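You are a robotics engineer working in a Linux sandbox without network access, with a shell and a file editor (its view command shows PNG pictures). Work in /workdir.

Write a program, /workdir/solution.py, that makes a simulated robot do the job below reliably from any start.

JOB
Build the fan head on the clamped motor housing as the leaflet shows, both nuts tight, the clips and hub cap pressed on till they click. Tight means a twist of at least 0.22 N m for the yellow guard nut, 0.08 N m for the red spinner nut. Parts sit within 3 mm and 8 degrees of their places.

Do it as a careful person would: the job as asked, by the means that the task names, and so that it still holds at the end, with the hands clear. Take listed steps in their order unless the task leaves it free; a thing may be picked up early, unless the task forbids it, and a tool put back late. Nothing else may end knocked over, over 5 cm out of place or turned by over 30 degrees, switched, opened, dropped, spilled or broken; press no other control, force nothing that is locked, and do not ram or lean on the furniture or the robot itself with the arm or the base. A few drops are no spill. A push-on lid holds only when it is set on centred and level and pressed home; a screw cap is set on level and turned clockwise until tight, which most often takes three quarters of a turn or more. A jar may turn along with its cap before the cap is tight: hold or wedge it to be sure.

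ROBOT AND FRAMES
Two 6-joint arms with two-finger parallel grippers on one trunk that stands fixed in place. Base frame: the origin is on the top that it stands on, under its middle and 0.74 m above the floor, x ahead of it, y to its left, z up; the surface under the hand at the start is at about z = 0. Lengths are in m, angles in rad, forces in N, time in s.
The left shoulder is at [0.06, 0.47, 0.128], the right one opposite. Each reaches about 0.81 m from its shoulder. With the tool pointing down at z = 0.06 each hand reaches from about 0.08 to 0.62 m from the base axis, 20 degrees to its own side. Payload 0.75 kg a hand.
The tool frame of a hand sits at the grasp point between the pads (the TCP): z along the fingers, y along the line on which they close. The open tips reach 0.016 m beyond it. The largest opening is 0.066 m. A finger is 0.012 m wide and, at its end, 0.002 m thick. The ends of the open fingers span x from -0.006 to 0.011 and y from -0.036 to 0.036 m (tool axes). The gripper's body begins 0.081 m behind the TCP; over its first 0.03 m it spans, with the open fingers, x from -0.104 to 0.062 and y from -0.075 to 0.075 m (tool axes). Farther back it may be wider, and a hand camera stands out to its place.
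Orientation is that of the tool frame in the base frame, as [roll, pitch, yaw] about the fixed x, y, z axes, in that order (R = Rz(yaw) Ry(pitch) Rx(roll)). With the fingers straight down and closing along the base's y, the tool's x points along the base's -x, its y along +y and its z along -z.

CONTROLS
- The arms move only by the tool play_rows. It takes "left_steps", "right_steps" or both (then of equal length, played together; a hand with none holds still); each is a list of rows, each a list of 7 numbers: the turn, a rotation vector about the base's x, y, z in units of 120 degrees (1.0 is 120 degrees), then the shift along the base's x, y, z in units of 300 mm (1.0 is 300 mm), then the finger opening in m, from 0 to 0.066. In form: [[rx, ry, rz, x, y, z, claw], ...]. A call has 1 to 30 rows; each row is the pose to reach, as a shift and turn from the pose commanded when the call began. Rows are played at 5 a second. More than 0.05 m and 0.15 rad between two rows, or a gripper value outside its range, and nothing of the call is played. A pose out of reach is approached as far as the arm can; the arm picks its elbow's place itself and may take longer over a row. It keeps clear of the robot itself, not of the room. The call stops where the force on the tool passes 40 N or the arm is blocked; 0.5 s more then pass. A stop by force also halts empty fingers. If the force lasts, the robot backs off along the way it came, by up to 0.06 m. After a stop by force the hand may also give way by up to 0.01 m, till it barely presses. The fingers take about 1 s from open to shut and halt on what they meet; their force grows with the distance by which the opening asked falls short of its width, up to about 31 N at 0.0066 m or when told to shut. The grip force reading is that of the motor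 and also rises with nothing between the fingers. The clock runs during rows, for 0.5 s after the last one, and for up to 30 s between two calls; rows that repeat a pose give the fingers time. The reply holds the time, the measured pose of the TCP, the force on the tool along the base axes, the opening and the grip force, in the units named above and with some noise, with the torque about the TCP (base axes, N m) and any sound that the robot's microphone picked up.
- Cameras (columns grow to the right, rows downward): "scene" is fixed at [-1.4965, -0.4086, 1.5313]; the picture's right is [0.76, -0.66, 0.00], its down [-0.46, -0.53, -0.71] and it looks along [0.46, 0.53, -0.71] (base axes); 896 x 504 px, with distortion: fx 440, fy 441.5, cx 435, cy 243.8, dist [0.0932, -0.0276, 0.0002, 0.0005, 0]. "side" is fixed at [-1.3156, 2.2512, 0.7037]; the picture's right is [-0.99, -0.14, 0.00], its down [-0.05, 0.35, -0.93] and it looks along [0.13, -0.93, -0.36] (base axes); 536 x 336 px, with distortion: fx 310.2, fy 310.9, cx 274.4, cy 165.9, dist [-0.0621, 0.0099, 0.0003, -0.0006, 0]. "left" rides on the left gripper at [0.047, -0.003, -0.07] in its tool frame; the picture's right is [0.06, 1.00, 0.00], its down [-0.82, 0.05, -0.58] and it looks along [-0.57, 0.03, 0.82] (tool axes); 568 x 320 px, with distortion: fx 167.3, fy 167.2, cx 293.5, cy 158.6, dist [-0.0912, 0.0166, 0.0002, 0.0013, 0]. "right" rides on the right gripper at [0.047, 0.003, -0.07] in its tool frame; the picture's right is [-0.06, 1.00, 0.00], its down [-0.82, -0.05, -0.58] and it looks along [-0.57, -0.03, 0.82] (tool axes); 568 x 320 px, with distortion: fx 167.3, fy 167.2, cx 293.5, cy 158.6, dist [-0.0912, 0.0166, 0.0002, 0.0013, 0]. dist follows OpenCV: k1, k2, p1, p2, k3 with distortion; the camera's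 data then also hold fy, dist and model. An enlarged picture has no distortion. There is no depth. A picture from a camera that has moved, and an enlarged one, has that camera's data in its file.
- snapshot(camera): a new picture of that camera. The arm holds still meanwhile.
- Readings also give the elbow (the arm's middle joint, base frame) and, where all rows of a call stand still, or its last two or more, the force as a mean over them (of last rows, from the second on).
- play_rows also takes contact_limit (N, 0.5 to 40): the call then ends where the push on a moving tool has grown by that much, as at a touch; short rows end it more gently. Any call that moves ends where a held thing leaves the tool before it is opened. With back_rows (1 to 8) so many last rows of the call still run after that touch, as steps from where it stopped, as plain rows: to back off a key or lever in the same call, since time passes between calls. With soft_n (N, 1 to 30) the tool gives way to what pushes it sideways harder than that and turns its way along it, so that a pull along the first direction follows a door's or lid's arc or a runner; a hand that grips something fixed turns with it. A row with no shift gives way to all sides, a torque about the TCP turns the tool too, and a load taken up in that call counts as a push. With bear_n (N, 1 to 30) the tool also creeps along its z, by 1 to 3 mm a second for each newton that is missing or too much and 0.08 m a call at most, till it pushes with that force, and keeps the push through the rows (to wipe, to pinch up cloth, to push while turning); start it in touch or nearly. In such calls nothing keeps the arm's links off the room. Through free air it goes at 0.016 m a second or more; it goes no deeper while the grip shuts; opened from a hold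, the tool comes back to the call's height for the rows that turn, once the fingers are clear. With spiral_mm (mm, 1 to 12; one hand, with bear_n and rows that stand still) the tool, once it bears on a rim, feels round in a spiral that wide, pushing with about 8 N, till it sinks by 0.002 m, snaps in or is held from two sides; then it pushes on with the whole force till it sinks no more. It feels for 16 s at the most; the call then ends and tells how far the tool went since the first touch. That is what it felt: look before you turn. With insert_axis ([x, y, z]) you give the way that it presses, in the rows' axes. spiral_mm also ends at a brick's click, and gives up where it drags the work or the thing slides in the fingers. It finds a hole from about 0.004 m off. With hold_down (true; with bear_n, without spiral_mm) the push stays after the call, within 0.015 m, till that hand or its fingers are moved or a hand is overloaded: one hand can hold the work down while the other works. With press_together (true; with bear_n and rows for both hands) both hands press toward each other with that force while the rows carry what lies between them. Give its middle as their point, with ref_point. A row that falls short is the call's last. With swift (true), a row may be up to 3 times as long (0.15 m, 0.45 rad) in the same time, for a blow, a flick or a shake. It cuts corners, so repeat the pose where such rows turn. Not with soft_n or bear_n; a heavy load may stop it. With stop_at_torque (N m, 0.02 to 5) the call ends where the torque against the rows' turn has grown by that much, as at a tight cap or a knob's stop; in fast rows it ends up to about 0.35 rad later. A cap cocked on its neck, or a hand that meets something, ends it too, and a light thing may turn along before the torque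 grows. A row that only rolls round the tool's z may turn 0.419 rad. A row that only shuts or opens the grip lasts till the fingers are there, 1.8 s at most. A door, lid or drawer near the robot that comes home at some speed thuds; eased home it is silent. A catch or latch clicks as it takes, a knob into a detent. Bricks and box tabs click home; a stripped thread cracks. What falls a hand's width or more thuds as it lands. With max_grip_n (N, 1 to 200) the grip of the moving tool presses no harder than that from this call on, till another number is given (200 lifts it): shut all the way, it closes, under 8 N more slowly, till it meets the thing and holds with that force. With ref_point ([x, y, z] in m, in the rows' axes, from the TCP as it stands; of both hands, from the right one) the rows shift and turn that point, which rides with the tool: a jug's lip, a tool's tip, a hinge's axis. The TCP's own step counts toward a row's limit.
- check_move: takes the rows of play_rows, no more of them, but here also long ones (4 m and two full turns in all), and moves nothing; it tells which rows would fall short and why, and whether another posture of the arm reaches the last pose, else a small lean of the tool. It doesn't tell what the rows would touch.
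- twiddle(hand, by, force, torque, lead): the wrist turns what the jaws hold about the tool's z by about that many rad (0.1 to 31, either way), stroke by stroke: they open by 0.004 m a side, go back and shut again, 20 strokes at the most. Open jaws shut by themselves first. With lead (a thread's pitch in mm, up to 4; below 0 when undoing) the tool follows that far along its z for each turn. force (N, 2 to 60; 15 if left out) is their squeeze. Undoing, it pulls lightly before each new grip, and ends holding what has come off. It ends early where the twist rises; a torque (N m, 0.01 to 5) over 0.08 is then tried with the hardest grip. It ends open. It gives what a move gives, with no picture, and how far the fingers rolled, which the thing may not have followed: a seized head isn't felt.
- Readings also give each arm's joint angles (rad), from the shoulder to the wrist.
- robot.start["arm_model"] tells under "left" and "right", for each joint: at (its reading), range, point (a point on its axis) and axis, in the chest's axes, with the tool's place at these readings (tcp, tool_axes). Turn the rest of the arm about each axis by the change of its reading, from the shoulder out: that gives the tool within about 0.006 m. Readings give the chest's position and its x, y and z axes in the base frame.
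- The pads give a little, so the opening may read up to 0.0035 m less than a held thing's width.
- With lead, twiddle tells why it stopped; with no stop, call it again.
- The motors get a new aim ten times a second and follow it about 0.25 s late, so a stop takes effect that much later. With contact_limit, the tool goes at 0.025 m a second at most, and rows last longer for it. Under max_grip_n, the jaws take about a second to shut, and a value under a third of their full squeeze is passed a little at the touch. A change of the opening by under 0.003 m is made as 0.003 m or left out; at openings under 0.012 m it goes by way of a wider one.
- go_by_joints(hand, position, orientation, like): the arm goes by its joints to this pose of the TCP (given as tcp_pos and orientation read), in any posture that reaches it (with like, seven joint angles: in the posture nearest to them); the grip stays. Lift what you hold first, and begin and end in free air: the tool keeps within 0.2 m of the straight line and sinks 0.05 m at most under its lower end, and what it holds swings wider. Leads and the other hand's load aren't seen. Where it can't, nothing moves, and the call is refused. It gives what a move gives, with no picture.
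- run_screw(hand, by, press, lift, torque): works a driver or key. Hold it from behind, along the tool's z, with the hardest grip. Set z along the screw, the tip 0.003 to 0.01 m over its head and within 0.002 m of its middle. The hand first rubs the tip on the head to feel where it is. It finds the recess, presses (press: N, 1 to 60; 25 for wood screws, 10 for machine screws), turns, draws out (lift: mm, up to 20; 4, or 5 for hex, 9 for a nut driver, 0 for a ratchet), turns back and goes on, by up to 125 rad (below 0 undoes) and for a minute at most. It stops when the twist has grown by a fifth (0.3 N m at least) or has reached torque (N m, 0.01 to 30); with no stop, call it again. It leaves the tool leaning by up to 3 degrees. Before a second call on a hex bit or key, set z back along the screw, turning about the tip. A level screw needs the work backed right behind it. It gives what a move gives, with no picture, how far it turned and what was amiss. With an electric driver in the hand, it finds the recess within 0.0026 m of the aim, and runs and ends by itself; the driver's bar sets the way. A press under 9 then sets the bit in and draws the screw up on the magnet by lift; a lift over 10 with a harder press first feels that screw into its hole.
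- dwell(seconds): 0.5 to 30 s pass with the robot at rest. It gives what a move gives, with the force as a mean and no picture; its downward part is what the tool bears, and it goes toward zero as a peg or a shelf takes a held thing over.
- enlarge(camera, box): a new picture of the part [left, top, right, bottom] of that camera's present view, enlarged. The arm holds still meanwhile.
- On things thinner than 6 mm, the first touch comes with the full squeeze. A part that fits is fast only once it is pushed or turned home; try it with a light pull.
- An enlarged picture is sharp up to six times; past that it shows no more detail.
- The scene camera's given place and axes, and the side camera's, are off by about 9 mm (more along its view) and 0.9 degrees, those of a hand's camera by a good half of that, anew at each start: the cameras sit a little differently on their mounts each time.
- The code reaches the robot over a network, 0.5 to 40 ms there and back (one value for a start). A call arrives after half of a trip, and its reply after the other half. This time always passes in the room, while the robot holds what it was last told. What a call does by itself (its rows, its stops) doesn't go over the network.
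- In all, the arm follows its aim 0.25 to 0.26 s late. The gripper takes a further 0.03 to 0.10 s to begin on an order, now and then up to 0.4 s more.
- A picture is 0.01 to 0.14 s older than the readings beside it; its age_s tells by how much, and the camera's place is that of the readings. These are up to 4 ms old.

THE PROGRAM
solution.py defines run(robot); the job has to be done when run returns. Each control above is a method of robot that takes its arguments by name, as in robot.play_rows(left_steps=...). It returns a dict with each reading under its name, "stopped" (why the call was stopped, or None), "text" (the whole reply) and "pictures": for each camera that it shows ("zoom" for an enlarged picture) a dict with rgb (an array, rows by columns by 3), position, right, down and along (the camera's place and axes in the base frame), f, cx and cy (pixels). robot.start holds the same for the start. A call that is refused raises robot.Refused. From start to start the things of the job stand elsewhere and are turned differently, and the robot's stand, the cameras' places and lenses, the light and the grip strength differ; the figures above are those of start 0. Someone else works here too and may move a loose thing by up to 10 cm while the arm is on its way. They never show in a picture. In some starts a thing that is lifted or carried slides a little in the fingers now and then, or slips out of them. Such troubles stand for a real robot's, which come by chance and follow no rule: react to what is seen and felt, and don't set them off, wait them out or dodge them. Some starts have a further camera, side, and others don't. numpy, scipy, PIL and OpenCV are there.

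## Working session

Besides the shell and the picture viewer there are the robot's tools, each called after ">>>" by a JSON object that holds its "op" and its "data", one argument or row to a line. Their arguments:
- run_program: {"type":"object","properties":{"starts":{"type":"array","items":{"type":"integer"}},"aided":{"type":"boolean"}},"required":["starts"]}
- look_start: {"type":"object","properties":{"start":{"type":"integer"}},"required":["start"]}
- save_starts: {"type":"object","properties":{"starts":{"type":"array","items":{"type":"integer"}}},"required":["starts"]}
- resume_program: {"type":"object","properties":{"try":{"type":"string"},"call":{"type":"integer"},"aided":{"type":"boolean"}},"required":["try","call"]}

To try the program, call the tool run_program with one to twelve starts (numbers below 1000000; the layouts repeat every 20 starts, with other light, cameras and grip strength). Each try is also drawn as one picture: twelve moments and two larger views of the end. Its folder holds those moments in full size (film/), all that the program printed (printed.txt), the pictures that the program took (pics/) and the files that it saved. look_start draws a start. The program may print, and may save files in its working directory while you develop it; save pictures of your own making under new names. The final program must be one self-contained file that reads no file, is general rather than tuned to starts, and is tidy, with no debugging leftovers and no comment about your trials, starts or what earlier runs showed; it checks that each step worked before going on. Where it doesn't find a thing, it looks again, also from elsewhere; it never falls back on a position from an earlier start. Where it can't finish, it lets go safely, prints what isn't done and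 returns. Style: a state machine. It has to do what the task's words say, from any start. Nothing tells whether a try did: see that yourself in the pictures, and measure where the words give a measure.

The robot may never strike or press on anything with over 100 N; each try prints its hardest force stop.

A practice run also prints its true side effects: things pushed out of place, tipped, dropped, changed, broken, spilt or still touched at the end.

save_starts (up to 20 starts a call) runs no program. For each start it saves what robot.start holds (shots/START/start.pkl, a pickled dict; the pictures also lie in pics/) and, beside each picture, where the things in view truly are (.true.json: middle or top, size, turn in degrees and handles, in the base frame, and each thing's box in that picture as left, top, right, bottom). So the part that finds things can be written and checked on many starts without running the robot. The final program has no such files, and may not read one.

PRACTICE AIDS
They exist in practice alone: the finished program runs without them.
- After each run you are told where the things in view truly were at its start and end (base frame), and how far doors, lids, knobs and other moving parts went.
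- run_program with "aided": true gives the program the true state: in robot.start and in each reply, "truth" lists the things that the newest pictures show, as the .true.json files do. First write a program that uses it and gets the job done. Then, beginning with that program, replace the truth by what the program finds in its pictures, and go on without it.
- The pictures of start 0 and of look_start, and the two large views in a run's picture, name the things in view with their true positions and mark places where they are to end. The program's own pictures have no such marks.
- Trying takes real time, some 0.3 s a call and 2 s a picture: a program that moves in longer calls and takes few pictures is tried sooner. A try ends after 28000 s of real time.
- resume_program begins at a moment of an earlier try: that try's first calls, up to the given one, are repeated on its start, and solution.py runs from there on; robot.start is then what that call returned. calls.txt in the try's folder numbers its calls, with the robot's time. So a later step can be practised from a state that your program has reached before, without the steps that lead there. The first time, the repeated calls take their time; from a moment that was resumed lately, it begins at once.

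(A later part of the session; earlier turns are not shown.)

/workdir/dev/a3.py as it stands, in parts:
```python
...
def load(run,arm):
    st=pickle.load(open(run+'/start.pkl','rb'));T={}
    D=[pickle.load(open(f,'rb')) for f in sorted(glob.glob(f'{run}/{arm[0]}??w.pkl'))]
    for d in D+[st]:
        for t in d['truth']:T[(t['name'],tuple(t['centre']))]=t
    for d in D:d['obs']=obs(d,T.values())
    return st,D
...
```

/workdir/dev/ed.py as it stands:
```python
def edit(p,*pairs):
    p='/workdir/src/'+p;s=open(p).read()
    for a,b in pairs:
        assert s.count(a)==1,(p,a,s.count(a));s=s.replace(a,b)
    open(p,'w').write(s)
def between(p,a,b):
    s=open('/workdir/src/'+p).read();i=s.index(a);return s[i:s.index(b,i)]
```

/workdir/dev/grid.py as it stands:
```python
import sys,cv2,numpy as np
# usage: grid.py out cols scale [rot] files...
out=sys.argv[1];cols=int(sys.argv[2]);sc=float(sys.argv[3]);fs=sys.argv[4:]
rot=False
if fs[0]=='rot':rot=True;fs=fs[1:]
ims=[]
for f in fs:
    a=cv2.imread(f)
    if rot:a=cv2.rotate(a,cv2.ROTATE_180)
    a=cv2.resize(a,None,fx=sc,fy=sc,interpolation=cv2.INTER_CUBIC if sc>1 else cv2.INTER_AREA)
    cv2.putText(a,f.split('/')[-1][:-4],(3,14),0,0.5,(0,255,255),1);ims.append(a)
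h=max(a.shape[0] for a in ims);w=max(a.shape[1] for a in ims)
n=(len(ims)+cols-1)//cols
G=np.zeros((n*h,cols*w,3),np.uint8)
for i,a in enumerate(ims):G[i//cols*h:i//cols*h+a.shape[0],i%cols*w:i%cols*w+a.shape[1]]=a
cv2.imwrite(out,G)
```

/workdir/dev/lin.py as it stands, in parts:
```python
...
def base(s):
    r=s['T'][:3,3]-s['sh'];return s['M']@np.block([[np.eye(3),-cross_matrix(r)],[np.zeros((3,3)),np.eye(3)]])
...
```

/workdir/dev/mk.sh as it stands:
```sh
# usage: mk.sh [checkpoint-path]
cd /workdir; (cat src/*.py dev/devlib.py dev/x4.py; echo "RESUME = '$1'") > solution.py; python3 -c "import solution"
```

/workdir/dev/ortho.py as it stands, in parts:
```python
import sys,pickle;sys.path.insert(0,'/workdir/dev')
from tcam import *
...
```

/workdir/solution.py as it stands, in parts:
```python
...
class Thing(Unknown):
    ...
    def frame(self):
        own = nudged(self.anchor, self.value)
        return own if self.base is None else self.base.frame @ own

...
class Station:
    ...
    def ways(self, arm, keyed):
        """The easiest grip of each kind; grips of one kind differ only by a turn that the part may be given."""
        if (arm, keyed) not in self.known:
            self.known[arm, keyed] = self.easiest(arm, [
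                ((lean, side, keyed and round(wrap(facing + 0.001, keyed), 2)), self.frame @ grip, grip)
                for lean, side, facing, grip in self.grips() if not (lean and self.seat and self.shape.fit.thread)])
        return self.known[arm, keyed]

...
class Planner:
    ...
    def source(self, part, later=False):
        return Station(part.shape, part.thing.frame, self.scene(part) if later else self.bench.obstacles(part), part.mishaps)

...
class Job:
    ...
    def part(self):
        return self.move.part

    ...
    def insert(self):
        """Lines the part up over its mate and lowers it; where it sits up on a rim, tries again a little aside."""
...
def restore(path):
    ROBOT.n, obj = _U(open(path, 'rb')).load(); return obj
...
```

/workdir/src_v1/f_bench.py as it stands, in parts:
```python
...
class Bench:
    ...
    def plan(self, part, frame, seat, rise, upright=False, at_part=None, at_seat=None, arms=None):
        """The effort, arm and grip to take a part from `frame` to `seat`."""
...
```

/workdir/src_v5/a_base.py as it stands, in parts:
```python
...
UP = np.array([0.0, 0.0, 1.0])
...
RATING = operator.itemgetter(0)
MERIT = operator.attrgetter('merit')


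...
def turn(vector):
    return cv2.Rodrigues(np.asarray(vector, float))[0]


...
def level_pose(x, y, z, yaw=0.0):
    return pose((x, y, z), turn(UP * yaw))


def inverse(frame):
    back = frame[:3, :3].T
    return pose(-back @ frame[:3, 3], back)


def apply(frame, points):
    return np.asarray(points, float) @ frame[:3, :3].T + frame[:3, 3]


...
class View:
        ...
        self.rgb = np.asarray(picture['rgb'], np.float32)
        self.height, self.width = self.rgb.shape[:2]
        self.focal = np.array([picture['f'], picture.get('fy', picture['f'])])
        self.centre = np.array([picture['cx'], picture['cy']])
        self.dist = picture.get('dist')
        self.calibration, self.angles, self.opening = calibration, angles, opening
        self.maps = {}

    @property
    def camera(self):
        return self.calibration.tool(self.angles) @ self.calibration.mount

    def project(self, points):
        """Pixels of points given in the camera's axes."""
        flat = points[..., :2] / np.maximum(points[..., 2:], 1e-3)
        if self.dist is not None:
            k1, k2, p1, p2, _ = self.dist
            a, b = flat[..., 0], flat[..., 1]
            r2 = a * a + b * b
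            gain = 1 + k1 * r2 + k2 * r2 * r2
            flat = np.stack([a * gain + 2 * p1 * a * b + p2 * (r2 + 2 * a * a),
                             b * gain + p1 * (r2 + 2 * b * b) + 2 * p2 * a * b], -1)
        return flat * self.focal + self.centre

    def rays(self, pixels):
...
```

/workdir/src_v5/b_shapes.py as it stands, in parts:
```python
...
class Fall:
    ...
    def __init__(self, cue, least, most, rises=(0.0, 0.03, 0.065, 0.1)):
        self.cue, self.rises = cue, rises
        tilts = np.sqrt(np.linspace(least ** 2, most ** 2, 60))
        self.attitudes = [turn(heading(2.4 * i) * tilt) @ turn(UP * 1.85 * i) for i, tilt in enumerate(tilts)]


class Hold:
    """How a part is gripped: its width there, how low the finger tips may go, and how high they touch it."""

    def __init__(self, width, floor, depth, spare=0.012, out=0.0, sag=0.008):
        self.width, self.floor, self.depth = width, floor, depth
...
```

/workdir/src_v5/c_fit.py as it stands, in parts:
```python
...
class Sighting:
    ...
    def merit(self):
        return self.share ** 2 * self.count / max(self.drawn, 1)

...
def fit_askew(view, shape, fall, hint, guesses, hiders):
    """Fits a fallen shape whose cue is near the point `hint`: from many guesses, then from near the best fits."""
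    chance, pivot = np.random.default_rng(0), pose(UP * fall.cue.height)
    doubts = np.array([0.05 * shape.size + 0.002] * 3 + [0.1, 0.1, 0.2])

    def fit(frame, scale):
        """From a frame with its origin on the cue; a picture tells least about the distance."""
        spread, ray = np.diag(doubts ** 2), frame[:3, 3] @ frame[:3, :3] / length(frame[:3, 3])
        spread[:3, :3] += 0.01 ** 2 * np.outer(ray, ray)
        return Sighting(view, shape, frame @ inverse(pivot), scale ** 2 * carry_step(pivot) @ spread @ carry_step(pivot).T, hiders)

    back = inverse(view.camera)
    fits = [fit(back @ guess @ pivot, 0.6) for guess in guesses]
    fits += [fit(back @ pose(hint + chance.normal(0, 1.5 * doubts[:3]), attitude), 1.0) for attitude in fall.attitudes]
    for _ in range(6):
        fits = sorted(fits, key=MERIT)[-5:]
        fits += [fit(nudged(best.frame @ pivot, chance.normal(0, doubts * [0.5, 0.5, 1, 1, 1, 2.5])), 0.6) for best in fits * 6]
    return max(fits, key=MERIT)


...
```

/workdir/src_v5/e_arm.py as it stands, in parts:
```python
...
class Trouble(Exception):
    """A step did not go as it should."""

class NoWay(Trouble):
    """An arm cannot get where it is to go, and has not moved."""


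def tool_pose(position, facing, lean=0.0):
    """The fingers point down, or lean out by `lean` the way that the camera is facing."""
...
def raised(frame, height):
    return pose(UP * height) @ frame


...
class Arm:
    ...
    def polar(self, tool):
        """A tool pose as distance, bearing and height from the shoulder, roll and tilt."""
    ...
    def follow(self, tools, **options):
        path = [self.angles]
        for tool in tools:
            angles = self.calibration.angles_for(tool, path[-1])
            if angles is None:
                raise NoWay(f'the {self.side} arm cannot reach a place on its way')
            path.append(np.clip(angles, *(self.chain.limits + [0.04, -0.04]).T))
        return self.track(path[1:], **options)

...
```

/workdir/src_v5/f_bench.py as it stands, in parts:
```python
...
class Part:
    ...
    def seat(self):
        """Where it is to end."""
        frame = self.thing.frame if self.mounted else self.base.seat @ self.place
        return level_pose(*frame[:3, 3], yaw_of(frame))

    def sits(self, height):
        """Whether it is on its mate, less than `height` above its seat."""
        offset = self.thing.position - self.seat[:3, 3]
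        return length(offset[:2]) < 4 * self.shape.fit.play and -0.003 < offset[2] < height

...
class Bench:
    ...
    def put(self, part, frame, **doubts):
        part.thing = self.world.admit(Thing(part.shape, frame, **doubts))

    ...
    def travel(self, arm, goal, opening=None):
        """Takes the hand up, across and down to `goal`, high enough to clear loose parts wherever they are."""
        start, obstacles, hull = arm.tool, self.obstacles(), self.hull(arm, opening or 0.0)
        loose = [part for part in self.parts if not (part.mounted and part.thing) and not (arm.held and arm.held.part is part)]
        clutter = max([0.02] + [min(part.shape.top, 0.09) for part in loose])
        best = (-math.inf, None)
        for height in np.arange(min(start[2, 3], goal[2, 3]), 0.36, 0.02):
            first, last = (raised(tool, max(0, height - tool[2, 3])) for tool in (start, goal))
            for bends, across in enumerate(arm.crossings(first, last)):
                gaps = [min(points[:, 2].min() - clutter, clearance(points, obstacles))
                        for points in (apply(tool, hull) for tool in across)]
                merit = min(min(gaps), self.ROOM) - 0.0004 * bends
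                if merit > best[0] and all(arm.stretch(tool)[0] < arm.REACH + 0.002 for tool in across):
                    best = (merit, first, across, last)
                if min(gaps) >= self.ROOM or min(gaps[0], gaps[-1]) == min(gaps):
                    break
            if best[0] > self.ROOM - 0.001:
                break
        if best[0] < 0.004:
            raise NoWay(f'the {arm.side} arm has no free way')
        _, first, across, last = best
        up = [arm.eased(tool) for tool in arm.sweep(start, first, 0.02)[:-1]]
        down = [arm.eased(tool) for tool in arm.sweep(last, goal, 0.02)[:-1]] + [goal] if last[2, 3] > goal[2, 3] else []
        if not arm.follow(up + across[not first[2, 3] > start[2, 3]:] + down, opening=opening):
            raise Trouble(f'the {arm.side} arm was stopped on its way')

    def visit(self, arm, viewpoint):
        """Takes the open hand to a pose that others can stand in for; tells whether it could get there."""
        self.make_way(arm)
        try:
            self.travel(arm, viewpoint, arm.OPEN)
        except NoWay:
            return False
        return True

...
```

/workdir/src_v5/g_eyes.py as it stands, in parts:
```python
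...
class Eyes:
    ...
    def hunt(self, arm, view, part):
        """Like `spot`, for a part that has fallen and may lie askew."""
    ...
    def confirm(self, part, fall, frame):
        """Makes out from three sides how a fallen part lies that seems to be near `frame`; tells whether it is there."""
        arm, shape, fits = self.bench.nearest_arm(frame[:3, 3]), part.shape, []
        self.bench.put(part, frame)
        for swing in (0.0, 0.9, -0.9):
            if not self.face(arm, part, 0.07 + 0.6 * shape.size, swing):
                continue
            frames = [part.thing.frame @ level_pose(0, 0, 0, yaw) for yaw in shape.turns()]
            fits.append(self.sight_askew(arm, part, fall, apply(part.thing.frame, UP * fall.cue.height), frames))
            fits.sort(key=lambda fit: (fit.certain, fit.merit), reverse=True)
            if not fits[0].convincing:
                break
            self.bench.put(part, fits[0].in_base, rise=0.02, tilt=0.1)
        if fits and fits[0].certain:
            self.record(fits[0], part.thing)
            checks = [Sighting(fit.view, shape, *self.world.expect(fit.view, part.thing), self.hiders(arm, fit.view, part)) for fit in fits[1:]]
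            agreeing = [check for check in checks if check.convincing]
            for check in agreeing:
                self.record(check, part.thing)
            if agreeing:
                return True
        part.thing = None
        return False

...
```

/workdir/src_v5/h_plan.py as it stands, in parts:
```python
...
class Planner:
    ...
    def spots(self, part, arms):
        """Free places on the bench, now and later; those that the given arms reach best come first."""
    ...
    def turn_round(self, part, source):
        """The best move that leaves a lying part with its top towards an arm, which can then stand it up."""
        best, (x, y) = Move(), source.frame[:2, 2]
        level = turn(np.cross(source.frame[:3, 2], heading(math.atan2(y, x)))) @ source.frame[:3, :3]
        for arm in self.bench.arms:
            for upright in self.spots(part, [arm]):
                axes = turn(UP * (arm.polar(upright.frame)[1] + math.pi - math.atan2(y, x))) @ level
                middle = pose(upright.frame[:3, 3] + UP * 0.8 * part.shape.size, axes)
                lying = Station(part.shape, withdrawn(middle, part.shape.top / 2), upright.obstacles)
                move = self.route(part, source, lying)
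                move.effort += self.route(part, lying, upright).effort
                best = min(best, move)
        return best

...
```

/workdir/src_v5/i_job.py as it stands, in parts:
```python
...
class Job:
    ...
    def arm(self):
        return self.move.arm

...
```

>>> {"op": "run_program", "data": {
  "starts": [151,150,152,153,154,155]
}}

```text
start 151: the program ran to its end; ended at 1657 s after 607 calls; force stops 0; side effects: none; picture: runs/055_start151/film.png
truly, at the start (base frame, m): fan motor middle [0.53, -0.084, 0.039], turned 143.0 degrees; grey rear guard middle [0.279, 0.212, 0.022], turned -10.0 degrees; teal rotor middle [0.584, 0.239, 0.01], turned 63.0 degrees; white front guard middle [0.365, -0.201, 0.026], turned 3.0 degrees; yellow guard nut middle [0.541, 0.427, 0.007], turned 150.0 degrees; red spinner nut middle [0.547, -0.003, 0.008], turned 67.0 degrees; teal hub cap middle [0.53, -0.405, 0.007], turned -147.0 degrees; blue guard clip middle [0.515, 0.089, 0.007], turned -123.0 degrees; blue guard clip middle [0.459, -0.33, 0.007], turned 117.0 degrees; blue guard clip middle [0.464, 0.031, 0.007], turned -170.0 degrees; blue guard clip middle [0.283, -0.333, 0.007], turned 106.0 degrees; leaflet middle [0.685, -0.085, 0.133], turned -90.0 degrees
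truly, at the end (base frame, m): fan motor middle [0.36, -0.019, 0.087], turned 86.0 degrees; grey rear guard middle [0.36, -0.02, 0.092], turned 0.0 degrees; teal rotor middle [0.367, -0.022, 0.106], turned 17.0 degrees; white front guard middle [0.405, -0.283, 0.026], turned -51.0 degrees; yellow guard nut middle [0.36, -0.02, 0.081], turned 57.0 degrees; red spinner nut middle [0.36, -0.019, 0.124], turned -8.0 degrees; teal hub cap middle [0.53, -0.405, 0.007], turned -147.0 degrees; blue guard clip middle [0.515, 0.089, 0.007], turned -123.0 degrees; blue guard clip middle [0.637, -0.308, 0.007], turned 177.0 degrees; blue guard clip middle [0.148, -0.002, 0.007], turned 161.0 degrees; blue guard clip middle [0.282, -0.335, 0.007], turned 103.0 degrees
carry: the right arm was stopped on its way
carry: the right arm was stopped on its way
approach: the white front guard is not where it was
approach: the white front guard is not where it was
approach: the white front guard is not where it was
grasp: the white front guard is not in the fingers
grasp: the white front guard is not in the fingers
grasp: the white front guard is not in the fingers
grasp: the white front guard is not in the fingers
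Not mounted: white front guard, blue guard clip, blue guard clip, blue guard clip, blue guard clip, teal hub cap

start 150: the program ran to its end; ended at 1520 s after 674 calls; force stops 0; side effects: none; picture: runs/055_start150/film.png
truly, at the start (base frame, m): fan motor middle [0.49, -0.003, 0.039], turned 136.0 degrees; grey rear guard middle [0.244, 0.22, 0.022], turned -79.0 degrees; teal rotor middle [0.561, 0.224, 0.01], turned -83.0 degrees; white front guard middle [0.325, -0.198, 0.026], turned -79.0 degrees; yellow guard nut middle [0.516, 0.405, 0.007], turned 178.0 degrees; red spinner nut middle [0.438, 0.168, 0.008], turned 23.0 degrees; teal hub cap middle [0.483, -0.331, 0.007], turned 8.0 degrees; blue guard clip middle [0.44, -0.422, 0.007], turned -66.0 degrees; blue guard clip middle [0.474, -0.182, 0.007], turned -64.0 degrees; blue guard clip middle [0.414, 0.083, 0.007], turned -3.0 degrees; leaflet middle [0.634, -0.09, 0.133], turned -90.0 degrees
truly, at the end (base frame, m): fan motor middle [0.31, 0.031, 0.087], turned 86.0 degrees; grey rear guard middle [0.311, 0.03, 0.092], turned -90.0 degrees; teal rotor middle [0.303, 0.031, 0.106], turned -142.0 degrees; white front guard middle [0.311, 0.029, 0.127], turned 90.0 degrees; yellow guard nut middle [0.31, 0.03, 0.081], turned -26.0 degrees; teal hub cap middle [0.311, 0.029, 0.148], turned 51.0 degrees; blue guard clip middle [0.387, 0.105, 0.112], turned 15.0 degrees; blue guard clip middle [0.235, -0.045, 0.112], turned -21.0 degrees; blue guard clip middle [0.386, -0.046, 0.112], turned 75.0 degrees; blue guard clip middle [0.235, 0.106, 0.112], turned -23.0 degrees
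carry: the right arm was stopped on its way
carry: the right arm was stopped on its way
verify: the blue guard clip is not home
approach: the blue guard clip is not where it was
verify: the blue guard clip is not home
The fan head is built.

start 152: the program ran to its end; ended at 460 s after 136 calls; force stops 0; side effects: none; picture: runs/055_start152/film.png
truly, at the start (base frame, m): fan motor middle [0.454, -0.064, 0.039], turned 60.0 degrees; grey rear guard middle [0.209, 0.134, 0.022], turned 171.0 degrees; teal rotor middle [0.519, 0.248, 0.01], turned 62.0 degrees; white front guard middle [0.178, -0.19, 0.026], turned -99.0 degrees; yellow guard nut middle [0.317, 0.325, 0.007], turned 152.0 degrees; red spinner nut middle [0.484, 0.097, 0.008], turned 134.0 degrees; teal hub cap middle [0.434, -0.24, 0.007], turned -138.0 degrees; blue guard clip middle [0.382, -0.305, 0.007], turned 130.0 degrees; blue guard clip middle [0.21, -0.406, 0.007], turned 113.0 degrees; blue guard clip middle [0.367, -0.23, 0.007], turned 87.0 degrees; blue guard clip middle [0.431, 0.07, 0.007], turned -72.0 degrees; leaflet middle [0.634, -0.14, 0.133], turned -90.0 degrees
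truly, at the end (base frame, m): fan motor middle [0.429, -0.139, 0.014], turned 177.0 degrees; grey rear guard middle [0.209, 0.134, 0.022], turned 171.0 degrees; teal rotor middle [0.519, 0.248, 0.01], turned 62.0 degrees; white front guard middle [0.178, -0.19, 0.026], turned -99.0 degrees; yellow guard nut middle [0.317, 0.325, 0.007], turned 152.0 degrees; red spinner nut middle [0.484, 0.097, 0.008], turned 134.0 degrees; teal hub cap middle [0.434, -0.24, 0.007], turned -138.0 degrees; blue guard clip middle [0.382, -0.305, 0.007], turned 130.0 degrees; blue guard clip middle [0.21, -0.406, 0.007], turned 113.0 degrees; blue guard clip middle [0.367, -0.23, 0.007], turned 87.0 degrees; blue guard clip middle [0.431, 0.07, 0.007], turned -72.0 degrees; leaflet middle [0.634, -0.14, 0.133], turned -90.0 degrees
carry: the right arm was stopped on its way
choose: no hand can take the fan motor to its seat
choose: no hand can take the fan motor to its seat
choose: no hand can take the fan motor to its seat
Not mounted: fan motor, grey rear guard, yellow guard nut, teal rotor, red spinner nut, white front guard, blue guard clip, blue guard clip, blue guard clip, blue guard clip, teal hub cap

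start 153: the program ran to its end; ended at 972 s after 204 calls; force stops 1, the hardest at 52 N; side effects: none; picture: runs/055_start153/film.png
truly, at the start (base frame, m): fan motor middle [0.304, -0.118, 0.039], turned -56.0 degrees; grey rear guard middle [0.109, 0.214, 0.022], turned -65.0 degrees; teal rotor middle [0.349, 0.25, 0.01], turned 87.0 degrees; white front guard middle [0.006, -0.2, 0.026], turned -131.0 degrees; yellow guard nut middle [0.251, 0.41, 0.007], turned -136.0 degrees; red spinner nut middle [0.321, -0.169, 0.008], turned 176.0 degrees; teal hub cap middle [0.235, -0.299, 0.007], turned 8.0 degrees; blue guard clip middle [0.353, -0.085, 0.007], turned 151.0 degrees; blue guard clip middle [0.309, -0.273, 0.007], turned -129.0 degrees; blue guard clip middle [0.311, -0.319, 0.007], turned 171.0 degrees; leaflet middle [0.484, -0.14, 0.133], turned -90.0 degrees
truly, at the end (base frame, m): fan motor middle [0.327, -0.146, 0.011], turned -149.0 degrees; grey rear guard middle [0.109, 0.214, 0.022], turned -65.0 degrees; teal rotor middle [0.349, 0.25, 0.01], turned 87.0 degrees; white front guard middle [0.006, -0.2, 0.026], turned -131.0 degrees; yellow guard nut middle [0.251, 0.41, 0.007], turned -136.0 degrees; red spinner nut middle [0.318, -0.227, 0.008], turned 15.0 degrees; teal hub cap middle [0.235, -0.299, 0.007], turned 8.0 degrees; blue guard clip middle [0.353, -0.085, 0.007], turned 151.0 degrees; blue guard clip middle [0.309, -0.273, 0.007], turned -129.0 degrees; blue guard clip middle [0.164, 0.058, 0.007], turned 60.0 degrees; blue guard clip middle [0.311, -0.319, 0.007], turned 171.0 degrees; leaflet middle [0.484, -0.14, 0.133], turned -90.0 degrees
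carry: the right arm was stopped on its way
choose: the left arm was stopped on its way
choose: no hand can take the fan motor to its seat
choose: the left arm was stopped on its way
Not mounted: fan motor, grey rear guard, yellow guard nut, teal rotor, red spinner nut, white front guard, blue guard clip, blue guard clip, blue guard clip, blue guard clip, teal hub cap

start 154: the program ran to its end; ended at 1395 s after 622 calls; force stops 0; side effects: none; picture: runs/055_start154/film.png
truly, at the start (base frame, m): fan motor middle [0.611, 0.182, 0.039], turned -144.0 degrees; grey rear guard middle [0.272, 0.248, 0.022], turned -103.0 degrees; teal rotor middle [0.519, 0.405, 0.01], turned 73.0 degrees; white front guard middle [0.257, -0.195, 0.026], turned -70.0 degrees; yellow guard nut middle [0.486, 0.045, 0.007], turned -117.0 degrees; red spinner nut middle [0.465, -0.227, 0.008], turned -83.0 degrees; teal hub cap middle [0.441, -0.441, 0.007], turned -30.0 degrees; blue guard clip middle [0.419, -0.331, 0.007], turned -46.0 degrees; blue guard clip middle [0.494, -0.282, 0.007], turned -28.0 degrees; blue guard clip middle [0.555, -0.299, 0.007], turned -82.0 degrees; blue guard clip middle [0.344, -0.365, 0.007], turned -33.0 degrees; leaflet middle [0.681, -0.149, 0.133], turned -91.0 degrees
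truly, at the end (base frame, m): fan motor middle [0.36, -0.02, 0.087], turned -94.0 degrees; grey rear guard middle [0.36, -0.02, 0.092], turned 180.0 degrees; teal rotor middle [0.366, -0.025, 0.106], turned 4.0 degrees; white front guard middle [0.359, -0.02, 0.127], turned 0.0 degrees; yellow guard nut middle [0.36, -0.02, 0.081], turned -46.0 degrees; red spinner nut middle [0.36, -0.02, 0.124], turned -55.0 degrees; teal hub cap middle [0.359, -0.02, 0.148], turned 29.0 degrees; blue guard clip middle [0.435, -0.096, 0.112], turned -112.0 degrees; blue guard clip middle [0.284, -0.095, 0.112], turned -6.0 degrees
carry: the left arm was stopped on its way
approach: the yellow guard nut is not where it was
carry: the right arm was stopped on its way
verify: the blue guard clip is not home
The fan head is built.

start 155: the program ran to its end; ended at 1319 s after 596 calls; force stops 0; side effects: none; picture: runs/055_start155/film.png
truly, at the start (base frame, m): fan motor middle [0.455, 0.017, 0.039], turned -98.0 degrees; grey rear guard middle [0.238, 0.252, 0.022], turned 21.0 degrees; teal rotor middle [0.512, 0.233, 0.01], turned 71.0 degrees; white front guard middle [0.211, -0.185, 0.026], turned -74.0 degrees; yellow guard nut middle [0.368, 0.429, 0.007], turned -18.0 degrees; red spinner nut middle [0.404, -0.281, 0.008], turned -86.0 degrees; teal hub cap middle [0.332, -0.424, 0.007], turned 49.0 degrees; blue guard clip middle [0.385, 0.072, 0.007], turned 11.0 degrees; blue guard clip middle [0.428, -0.099, 0.007], turned 23.0 degrees; blue guard clip middle [0.387, 0.163, 0.007], turned 178.0 degrees; blue guard clip middle [0.408, -0.234, 0.007], turned 24.0 degrees; leaflet middle [0.634, -0.09, 0.133], turned -90.0 degrees
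truly, at the end (base frame, m): fan motor middle [0.31, 0.029, 0.087], turned -93.0 degrees; grey rear guard middle [0.31, 0.03, 0.092], turned 90.0 degrees; teal rotor middle [0.312, 0.036, 0.106], turned 114.0 degrees; white front guard middle [0.309, 0.03, 0.127], turned 180.0 degrees; yellow guard nut middle [0.31, 0.03, 0.081], turned -140.0 degrees; red spinner nut middle [0.31, 0.029, 0.124], turned -57.0 degrees; teal hub cap middle [0.309, 0.03, 0.148], turned 34.0 degrees; blue guard clip middle [0.234, 0.106, 0.112], turned -19.0 degrees; blue guard clip middle [0.385, -0.045, 0.112], turned -156.0 degrees; blue guard clip middle [0.386, 0.106, 0.112], turned 153.0 degrees; blue guard clip middle [0.234, -0.045, 0.112], turned 38.0 degrees
carry: the left arm was stopped on its way
carry: the right arm was stopped on its way
approach: the blue guard clip is not where it was
The fan head is built.
```

```bash
cd /workdir && for r in 055_start153 053_start150 053_start149; do echo == $r; grep -n -B7 -A2 "TROUBLE choose the left arm was stopped" runs/$r/log.txt | cut -c1-220 | head -24; done
```

```text
== 055_start153
88-[116 292] near fan motor [226.3 166.2 -19.7] 1.00 16/32 mid [224.4 194.  -41.9] z [ 50.5  25.5 -82.5] 11s
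89-[120 313] hunt fan motor [396.  49.  17.] 0.62 39/147 mid [425.2  62.2  18.4] z [92. 39. -5.] 11s
90-[121 313] hunt fan motor [216. 184.  17.] 0.51 57/127 mid [216.4 182.8  -3. ] z [ 34.5 -82.2  45.4] 9s
91-[122 313] hunt fan motor [ 114. -188.   17.] 0.50 75/150 mid [  82.9 -185.7   44.4] z [-88.6  -8.5  45.6] 11s
92-[123 313] hunt fan motor [ 12. 265.  17.] 0.54 65/121 mid [-23.6 312.7 -30.6] z [-10.1  92.3 -37.1] 12s
93-[124 313] hunt fan motor [267. 334.  44.] 0.46 56/137 mid [266.7 373.8  20.1] z [  1.2 -99.2  12.7] 10s
94-[126 378] REPLY play_rows None None ['left hand out of reach, approached as far as the arm can']
95:[126 378] TROUBLE choose the left arm was stopped on its way
96-[126 378] STATE recover None
97-[126 378] STATE choose 
--
137-[192 837] hunt fan motor [264. 610.  17.] 0.37 45/121 mid [277.7 609.4   0.1] z [ 86.7  32.4 -37.9] 15s
138-[194 904] near fan motor [260.4 393.2  -0.8] 0.89 16/136 mid [251.7 421.6 -45.1] z [-49.4 -51.8  69.8] 5s
139-[196 912] near fan motor [249.  418.8 -41.2] 0.72 13/121 mid [243.9 447.5 -76.1] z [69.2 16.  70.4] 4s
140-[198 923] near fan motor [249.  418.8 -41.2] 0.92 12/140 mid [265.2 414.7 -53.6] z [-52.5 -48.3  70.1] 5s
141-[201 932] hunt fan motor [ 66. 115.  17.] 0.48 65/135 mid [ 34.8 121.1 -30.6] z [-86.   40.1 -31.5] 14s
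142-[202 932] hunt fan motor [ 21. 175.  17.] 1.00 32/32 mid [-37.6 189.1 -63. ] z [-64.1   1.2 -76.8] 13s
143-[203 965] REPLY play_rows stopped in row 27 (left hand): the force on the tool passed its limit at 52 N (the readings are from after the stop); the commanded pose is now the measured one None []
144:[203 965] TROUBLE choose the left arm was stopped on its way
145-[203 965] STATE recover None
146-[203 965] STATE choose 
== 053_start150
166-[268 1513] near fan motor [335.6 -99.9  13.7] 0.93 125/153 mid [338.6 -81.3   7.3] z [ 14.3  93.1 -33.5] 14s
167-[271 1536] near fan motor [ 335.6 -101.3   14.6] 0.82 96/147 mid [334.7 -81.7   3.9] z [  0.4  95.9 -28.3] 13s
168-[276 1560] hunt fan motor [ 234. -143.   17.] 0.53 65/123 mid [ 256.8 -113.3   42.6] z [ 85.7  38.7 -34. ] 14s
169-[277 1560] hunt fan motor [531. 106.  17.] 0.60 73/123 mid [527.9  87.2  24.8] z [-20.3 -97.   13.4] 11s
170-[278 1560] hunt fan motor [333. 160.  17.] 0.40 46/115 mid [348.1 155.7  -9.1] z [ 84.9 -47.2 -23.6] 14s
171-[279 1560] hunt fan motor [303. 310.  17.] 1.00 32/32 mid [322.3 314.5 -63. ] z [ 39.8  28.1 -87.3] 13s
172-[280 1618] REPLY play_rows stopped in row 28 (left hand): the force on the tool passed its limit at 64 N (the readings are from after the stop); the commanded pose is now the measured one None []
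173:[280 1618] TROUBLE choose the left arm was stopped on its way
174-[280 1618] STATE recover None
175-[280 1618] STATE choose 
== 053_start149
92-[115 185] near fan motor [301.2  12.9  49.2] 0.81 99/125 mid [299.3   8.5  51.4] z [  0.4  -0.1 100. ] 12s
93-[117 200] near fan motor [299.4   8.5  56.9] 0.82 54/72 mid [303.3   8.   37.8] z [-26.9   6.4  96.1] 9s
94-[119 212] near fan motor [299.4   8.5  56.9] 0.86 54/72 mid [298.3   5.1  43.1] z [ 9.7 30.  94.9] 8s
95-[123 230] hunt fan motor [492.  49.  17.] 0.59 45/151 mid [509.4  55.2  49.8] z [92.  34.2 19. ] 10s
96-[124 230] hunt fan motor [ 231. -194.   17.] 0.60 67/194 mid [ 192.2 -199.8    2.4] z [-71.9  67.7  15.7] 13s
97-[125 230] hunt fan motor [111. 253.  17.] 0.81 52/64 mid [ 76.3 307.8 -56.1] z [-51.5  66.2 -54.5] 14s
98-[127 278] REPLY play_rows None None ['left hand out of reach, approached as far as the arm can']
99:[127 278] TROUBLE choose the left arm was stopped on its way
100-[127 278] STATE recover None
101-[127 278] STATE choose 
```

```bash
cd /workdir && awk '/DROP white/{f=1} f' runs/055_start151/log.txt | grep -E "DROP|near|hunt|TROUBLE|MOVE|HOME|look white|fingers" | cut -c1-150 | head -40; echo;  awk '/DROP/{f=1} f' runs/055_start152/log.txt | grep -E "DROP|near|TROUBLE|MOVE|HOME" | cut -c1-150 | head -6; echo; awk '/DROP/{f=1} f' runs/055_start153/log.txt | grep -E "DROP|near|TROUBLE|MOVE|HOME" | cut -c1-150 | head -16
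```

```text
[488 1161] DROP white front guard at 8 mm row 14 21
[488 1161] TROUBLE carry the right arm was stopped on its way
[490 1163]   fingers 45.5
[493 1168] near white front guard [352.8 -19.1 127.1] 0.81 130/161 mid [352.6 -19.  119.6] z [ -1.4  -1.1 100. ] 11s
[495 1182] near white front guard [352.7 -18.9 114.1] 0.76 107/147 mid [353.3 -19.6 120.3] z [ -0.2  -1.5 100. ] 11s
[497 1197] near white front guard [352.7 -18.9 114.1] 0.78 94/144 mid [353.6 -20.1 120.4] z [  1.6  -2.2 100. ] 11s
[497 1197] MOVE white front guard right effort 0.6 from [352.9 -19.   94.2] to seat lean -0.15 
[499 1211] look white front guard 0.69 0.74 0.48 n 94/150 moved [-0.2 -0.3 -0.1 -2.1  0.4 -2.9]
[500 1211] look white front guard 0.55 n 62/157 moved [ 0.1  0.2  0.7 17.7 22.1 10. ]
[500 1211] TROUBLE approach the white front guard is not where it was
[502 1214]   fingers 45.5
[505 1218] near white front guard [352.8 -19.2 127.1] 0.81 127/156 mid [352.7 -18.9 119.5] z [ -1.3  -0.6 100. ] 11s
[507 1232] near white front guard [352.7 -18.9 114. ] 0.77 114/153 mid [353.1 -19.3 120.2] z [ -0.1  -1.9 100. ] 11s
[509 1247] near white front guard [352.7 -18.9 114. ] 0.76 92/144 mid [353.5 -19.6 120.7] z [  1.9  -1.5 100. ] 11s
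[509 1247] MOVE white front guard right effort 0.6 from [353.  -18.9  94.2] to seat lean -0.15 
[511 1262] look white front guard 0.69 0.63 0.52 n 99/148 moved [ 0.2  0.   0.1 -2.8 -0.1 -0.9]
[512 1262] look white front guard 0.34 n 37/153 moved [  0.3   0.5   7.1 -15.2 -23.1  13.6]
[512 1262] TROUBLE approach the white front guard is not where it was
[514 1264]   fingers 45.5
[517 1269] near white front guard [352.8 -19.2 127.1] 0.79 126/159 mid [352.6 -19.3 119. ] z [ -1.3  -0.8 100. ] 12s
[519 1284] near white front guard [352.7 -19.2 113.5] 0.76 112/151 mid [354.1 -19.2 119.5] z [  1.4  -1.3 100. ] 12s
[521 1299] near white front guard [352.7 -19.2 113.5] 0.77 99/149 mid [353.8 -18.8 120.8] z [  2.6  -0.5 100. ] 12s
[521 1299] MOVE white front guard right effort 0.6 from [353.  -18.9  93.6] to seat lean -0.15 
[523 1314] look white front guard 0.72 0.68 0.46 n 105/149 moved [-0.3 -0.1  0.  -0.6 -1.8 -0. ]
[524 1314] look white front guard 0.18 n 17/135 moved [  -2.1   -2.     8.9  134.7 -132.4   55.5]
[524 1314] TROUBLE approach the white front guard is not where it was
[526 1317]   fingers 45.5
[529 1321] near white front guard [352.8 -19.2 127.1] 0.76 120/157 mid [352.6 -19.  119.3] z [ -1.   -0.4 100. ] 12s
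[531 1337] near white front guard [352.7 -19.  113.8] 0.76 113/152 mid [352.8 -19.4 120.4] z [ -0.2  -1.8 100. ] 11s
[533 1352] near white front guard [352.7 -19.  113.8] 0.76 90/143 mid [353.6 -19.1 120.5] z [  1.5  -0.9 100. ] 11s
[536 1366] hunt white front guard [ 564. -182.  120.] 0.45 50/119 mid [ 543.4 -185.1   94.8] z [73.7  7.8 67.1] 10s
[537 1366] hunt white front guard [ 435. -275.   20.] 1.00 68/150 mid [ 402.1 -281.9   68.2] z [ 1.1  4.7 99.9] 12s
[539 1392] near white front guard [ 402.1 -282.1   62.7] 0.94 150/165 mid [ 398.9 -281.    71.1] z [ -0.5   0.7 100. ] 11s
[541 1407] near white front guard [ 398.9 -281.    65.6] 0.93 149/166 mid [ 399.4 -281.    71.3] z [  0.2   0.5 100. ] 11s
[543 1421] near white front guard [ 398.9 -281.    65.6] 0.93 141/160 mid [ 398.9 -281.2   70.9] z [ -0.3  -0.1 100. ] 11s
[543 1421] MOVE white front guard right effort 0.6 from [ 399.1 -281.2   45.7] to seat lean -0.15 
[545 1435] look white front guard 0.93 0.93 0.80 n 142/159 moved [ 0.1  0.3  0.1 -0.9  0.8  0.9]
[547 1438] look white front guard 0.67 n 56/126 moved [-0.  -0.1  0.1  6.1 -2.1  0.9]
[549 1442]   fingers 0.0
[549 1442] TROUBLE grasp the white front guard is not in the fingers

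[89 98] DROP fan motor at 61 mm row 9 17
[89 98] TROUBLE carry the right arm was stopped on its way
[94 106] near fan motor [311.9 -17.7 111.3] 0.62 37/72 mid [310.3 -19.9  90.1] z [-21.4 -20.4  95.5] 10s
[96 118] near fan motor [309.1 -21.   95.4] 0.85 33/72 mid [310.9 -25.1  80.5] z [ -3.8 -36.3  93.1] 10s
[98 131] near fan motor [310.7 -27.1  85.6] 0.60 43/72 mid [296.  -34.4 127.8] z [-19.8 -34.3  91.8] 11s
[103 164] near fan motor [ 429.6 -156.5   15. ] 0.81 98/121 mid [ 431.3 -135.8   11.8] z [ 4.7 99.9 -0.7] 17s

[91 122] DROP fan motor at 61 mm row 9 17
[91 122] TROUBLE carry the right arm was stopped on its way
[96 130] near fan motor [162.7 -21.4 111.1] 0.60 43/72 mid [161.2 -35.8 122.8] z [ -6.9 -35.5  93.2] 14s
[98 147] near fan motor [160.8 -37.7 127.9] 0.48 64/133 mid [174.5 -47.2 145.5] z [-45.3 -12.6  88.2] 13s
[100 164] near fan motor [160.8 -37.7 127.9] 0.50 65/131 mid [144.6 -40.2 142.8] z [-26.7  39.4  87.9] 15s
[110 255] near fan motor [201.9 172.4  33.3] 0.56 81/145 mid [217.3 147.6 -25.8] z [-41.6 -86.4 -28.3] 13s
[113 275] near fan motor [226.3 166.2 -19.7] 0.68 42/151 mid [193.6 224.  -52.7] z [-93.6  35.1  -0.5] 8s
[116 292] near fan motor [226.3 166.2 -19.7] 1.00 16/32 mid [224.4 194.  -41.9] z [ 50.5  25.5 -82.5] 11s
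[126 378] TROUBLE choose the left arm was stopped on its way
[126 378] TROUBLE choose no hand can take the fan motor to its seat
[136 458] near fan motor [237.1 175.2  -6.3] 0.40 59/147 mid [209.6 175.3   3.1] z [-59.9 -80.1   0.7] 13s
[147 548] near fan motor [220.7 170.4 -13.7] 0.58 67/116 mid [193.8 184.2  -3.5] z [-86.1  29.8 -41.2] 12s
[150 569] near fan motor [212.3 177.8   5.3] 0.54 83/153 mid [197.4 196.1   5.2] z [27.  91.4 30.2] 12s
[152 587] near fan motor [212.3 177.8   5.3] 0.64 67/153 mid [203.8 172.5  21.3] z [-67.5 -71.9  16.2] 11s
[163 666] near fan motor [230.9 392.2  29.2] 1.00 12/125 mid [247.8 400.   -2. ] z [-33.1 -36.   87.2] 8s
[171 713] near fan motor [391.5 -21.6  39.4] 0.57 69/151 mid [405.9  -8.1  35.2] z [ 1.5 99.6  9.1] 10s
```

```bash
cd /workdir && python3 - <<'E'
import sys; sys.path.insert(0,'/workdir/dev')
from ed import *
edit('e_arm.py',
('''

class NoWay(Trouble):
    """An arm cannot get where it is to go, and has not moved."""
''',''),
("raise NoWay(","raise Trouble("))
edit('f_bench.py',("raise NoWay(","raise Trouble("),("except NoWay:","except Trouble:"),
('''    @property
    def lodged(self):
        return self.sits(self.shape.fit.mouth)
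''','''    @property
    def lodged(self):
        return self.sits(self.shape.fit.mouth)

    @property
    def sunk(self):
        """Whether it seems to be deeper in its base than it can be, as when the base is taken for it."""
        return bool(self.base.mounted and self.base.thing) and self.sits(0.0, 0.02) and not self.sits(0.0)
'''),
('''    def sits(self, height):
        """Whether it is on its mate, less than `height` above its seat."""''',
'''    def sits(self, height, depth=0.003):
        """Whether it is on its mate, less than `height` above its seat and less than `depth` below."""'''),
("-0.003 < offset[2] < height","-depth < offset[2] < height"))
edit('b_shapes.py',
('''        self.cue, self.rises = cue, rises
''','''        self.cue, self.least, self.most, self.rises = cue, least, most, rises
'''),
('''for i, tilt in enumerate(tilts)]
''','''for i, tilt in enumerate(tilts)]

    def allows(self, frame):
        """Whether a part that has fallen in this way can have this frame."""
        tilt = math.acos(np.clip(frame[2, 2], -1, 1))
        return self.least - 0.3 < tilt < self.most + 0.3 and apply(frame, UP * self.cue.height)[2] > -0.005
'''))
edit('c_fit.py',
('''    back = inverse(view.camera)
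    fits = [fit(back''','''    def merit(sighting):
        return sighting.merit * fall.allows(sighting.in_base)

    back = inverse(view.camera)
    fits = [fit(back'''),
("sorted(fits, key=MERIT)[-5:]","sorted(fits, key=merit)[-5:]"),
("return max(fits, key=MERIT)","return max(fits, key=merit)"))
edit('a_base.py',("MERIT = operator.attrgetter('merit')\n",""))
edit('g_eyes.py',("            if agreeing:\n                return True\n","            if agreeing and not part.sunk:\n                return True\n"))
E
sh dev/mk.sh; ls runs/055_start152 | grep "^ck"; cat > /tmp/t.py <<'E'
import sys, time, math, numpy as np
sys.path.insert(0,'/workdir')
import solution as S
from solution import *
class R: n=0; t=0
S.ROBOT=R()
j=S.restore('/workdir/runs/055_start152/ck_092_choose.pkl'); m=j.parts[0]
import pickle,glob
for f in sorted(glob.glob('/workdir/runs/055_start152/s1*hunt.pkl'))[:8]:
    d=pickle.load(open(f,'rb')); fr=d['camera']@d['frame']; print(f[-14:],np.round(fr[:3,3]*1e3),np.round(fr[:3,2],2))
    if '103' in f: F=fr
j.bench.put(m,F); P=j.planner; src=P.source(m)
for a in j.bench.arms: print(a.side,{k:round(v[0],1) for k,v in src.ways(a,None).items()})
print(P.plan(m).effort)
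E
cd /tmp && python3 t.py
```

```text
ck_056_choose.pkl
ck_092_choose.pkl
ck_108_choose.pkl
ck_121_choose.pkl
ck_134_choose.pkl
/s101_hunt.pkl [ 429. -173.   15.] [ 0.1  1.  -0. ]
/s103_hunt.pkl [ 429. -174.   12.] [ 0.1  1.  -0. ]
/s105_hunt.pkl [ 429. -175.   12.] [ 0.1  1.  -0.1]
/s108_hunt.pkl [ 429. -173.   13.] [ 0.1  1.  -0. ]
/s111_hunt.pkl [ 545. -333.   -1.] [ 1.  -0.3 -0. ]
/s112_hunt.pkl [ 543. -229.   30.] [ 0.2 -0.9 -0.4]
/s113_hunt.pkl [ 526. -274.   26.] [ 0.8 -0.1  0.6]
/s114_hunt.pkl [ 429. -173.   10.] [0.1 1.  0. ]
left {}
right {(1.5, 0, None): np.float64(0.1), (-1.2, 0, None): np.float64(1.8), (1.2, 0, None): np.float64(1.9)}
11.430369135177658
```

```bash
cd /workdir && awk '/DROP/{f=1} f' runs/055_start152/log.txt | sed -n 8,24p | cut -c1-160; cat >> /tmp/t.py <<'E'
for dz in (-0.006,-0.003,0,0.004):
  for roll in (0,0.13):
    j.bench.put(m,raised(F,dz)@level_pose(0,0,0,roll)); src=P.source(m)
    print(dz,roll,[{k[0]:round(float(v[0]),1) for k,v in src.ways(a,None).items()} for a in j.bench.arms],P.plan(m).effort)
E
cd /tmp && python3 t.py | tail -8
```

```text
[94 106] near fan motor [311.9 -17.7 111.3] 0.62 37/72 mid [310.3 -19.9  90.1] z [-21.4 -20.4  95.5] 10s
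[96 118] near fan motor [309.1 -21.   95.4] 0.85 33/72 mid [310.9 -25.1  80.5] z [ -3.8 -36.3  93.1] 10s
[98 131] near fan motor [310.7 -27.1  85.6] 0.60 43/72 mid [296.  -34.4 127.8] z [-19.8 -34.3  91.8] 11s
[101 144] hunt fan motor [ 435. -158.   17.] 0.81 162/199 mid [ 430.9 -135.    14.7] z [ 6.1 99.8 -1.1] 14s
[103 164] near fan motor [ 429.6 -156.5   15. ] 0.81 98/121 mid [ 431.3 -135.8   11.8] z [ 4.7 99.9 -0.7] 17s
[105 184] near fan motor [ 430.3 -157.3   11.9] 0.81 153/189 mid [ 432.5 -136.9    8.6] z [ 8.2 99.3 -8.6] 17s
[108 210] near fan motor [ 430.3 -157.3   11.9] 0.64 104/190 mid [ 431.4 -134.9   13. ] z [ 5.2 99.9 -0.3] 14s
[108 210] TROUBLE choose no hand can take the fan motor to its seat
[108 210] STATE recover None
[108 210] STATE choose 
[111 235] hunt fan motor [ 546. -332.   17.] 0.70 23/141 mid [ 581.6 -343.7   -1.8] z [ 96.2 -27.3  -0.9] 11s
[112 235] hunt fan motor [ 543. -221.   17.] 0.55 41/145 mid [ 551.2 -264.    15.3] z [ 21.5 -90.2 -37.4] 11s
[113 235] hunt fan motor [ 546. -290.   17.] 0.55 72/153 mid [ 557.2 -279.1   47.4] z [ 82.  -13.1  55.8] 11s
[114 235] hunt fan motor [ 432. -149.   17.] 0.67 102/153 mid [ 431.5 -134.2   11. ] z [ 5.6 99.8  2.3] 13s
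[116 286] near fan motor [ 430.3 -155.7   10.5] 0.83 100/121 mid [ 431.4 -135.4   12.8] z [ 4.9 99.9  0.1] 14s
[118 303] near fan motor [ 430.3 -156.9   12.7] 0.81 154/190 mid [ 432.  -136.8   10.8] z [ 6.  99.8 -1.8] 14s
[121 326] near fan motor [ 430.3 -156.9   12.7] 0.66 107/189 mid [ 431.4 -134.9   13.1] z [ 4.5 99.9 -1.9] 12s
-0.006 0 [{}, {1.5: 1.6}] inf
-0.006 0.13 [{}, {1.5: 0.6}] inf
-0.003 0 [{}, {1.5: 0.1, -1.2: 1.8, 1.2: 2.1}] 11.440667154949034
-0.003 0.13 [{}, {1.5: 0.2, -1.2: 1.8}] 11.555159294390535
0 0 [{}, {1.5: 0.1, -1.2: 1.8, 1.2: 1.9}] 11.430369135177658
0 0.13 [{}, {1.5: 0.1, 1.2: 3.3, -1.2: 1.6}] 11.397738568475258
0.004 0 [{}, {1.5: 0.1, -1.2: 1.8, 1.2: 1.8}] 11.451516750936275
0.004 0.13 [{}, {1.5: 0.1, 1.2: 2.0, -1.2: 1.5}] 11.338667325028517
```

```bash
cd /workdir && python3 - <<'E'
import sys; sys.path.insert(0,'/workdir/dev')
from ed import *
edit('h_plan.py',
('''            for upright in self.spots(part, [arm]):
                axes = turn(UP * (arm.polar(upright.frame)[1] + math.pi - math.atan2(y, x))) @ level
''','''            for upright, swing in itertools.product(self.spots(part, [arm])[:5], (2.3, math.pi, -2.3)):
                axes = turn(UP * (arm.polar(upright.frame)[1] + swing - math.atan2(y, x))) @ level
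'''))
E
sh dev/mk.sh; cd /tmp && python3 t.py | tail -8 | head -3; cd /workdir; ls runs/055_start153 | grep -E "^p.*jpg" | tr '\n' ' '; awk '/DROP/{f=1} f' runs/055_start153/log.txt | grep hunt | head -12 | cut -c1-130
```

```text
-0.006 0 [{}, {1.5: 1.6}] 9.330111315493063
-0.006 0.13 [{}, {1.5: 0.6}] 8.304491347373647
-0.003 0 [{}, {1.5: 0.1, -1.2: 1.8, 1.2: 2.1}] 7.887241658201349
p007_all.jpg p019_all.jpg p026_all.jpg p028_all.jpg p062_all.jpg p069_all.jpg p073_all.jpg p076_all.jpg p102_all.jpg p119_all.jpg p128_all.jpg p139_all.jpg p155_all.jpg p165_all.jpg p178_all.jpg p187_all.jpg p200_all.jpg [103 182] hunt fan motor [216. 187.  17.] 0.50 76/151 mid [187.7 188.4  34.5] z [-66.3  74.6   5.8] 14s
[104 182] hunt fan motor [393. -26.  17.] 0.49 56/121 mid [392.4  -9.9  18.3] z [ 3.1 99.6 -8.5] 11s
[105 182] hunt fan motor [ 309. -143.   44.] 0.43 50/130 mid [ 327.3 -145.1   14.2] z [-33.6  30.   89.3] 13s
[106 182] hunt fan motor [ 393. -116.   17.] 0.48 74/153 mid [ 389.8 -124.9   59.8] z [78.6 -1.8 61.8] 12s
[107 182] hunt fan motor [ 390. -158.   17.] 0.42 64/153 mid [ 393.8 -138.6   50.2] z [56.9 70.5 42.2] 14s
[120 313] hunt fan motor [396.  49.  17.] 0.62 39/147 mid [425.2  62.2  18.4] z [92. 39. -5.] 11s
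[121 313] hunt fan motor [216. 184.  17.] 0.51 57/127 mid [216.4 182.8  -3. ] z [ 34.5 -82.2  45.4] 9s
[122 313] hunt fan motor [ 114. -188.   17.] 0.50 75/150 mid [  82.9 -185.7   44.4] z [-88.6  -8.5  45.6] 11s
[123 313] hunt fan motor [ 12. 265.  17.] 0.54 65/121 mid [-23.6 312.7 -30.6] z [-10.1  92.3 -37.1] 12s
[124 313] hunt fan motor [267. 334.  44.] 0.46 56/137 mid [266.7 373.8  20.1] z [  1.2 -99.2  12.7] 10s
[129 385] hunt fan motor [162. 310.  17.] 0.50 77/153 mid [136.1 276.2  17.3] z [-17.1 -97.3 -15.2] 13s
[130 385] hunt fan motor [216. 175.  17.] 0.50 68/135 mid [254.2 162.7 -10.3] z [ 79.2 -58.2 -18.6] 14s
```

```bash
cd /workdir && python3 dev/grid.py /tmp/g.jpg 2 1.0 runs/055_start153/p102_all.jpg runs/055_start153/s105_hunt.jpg runs/055_start153/p119_all.jpg runs/055_start153/p139_all.jpg
```

```text
(no output)
```

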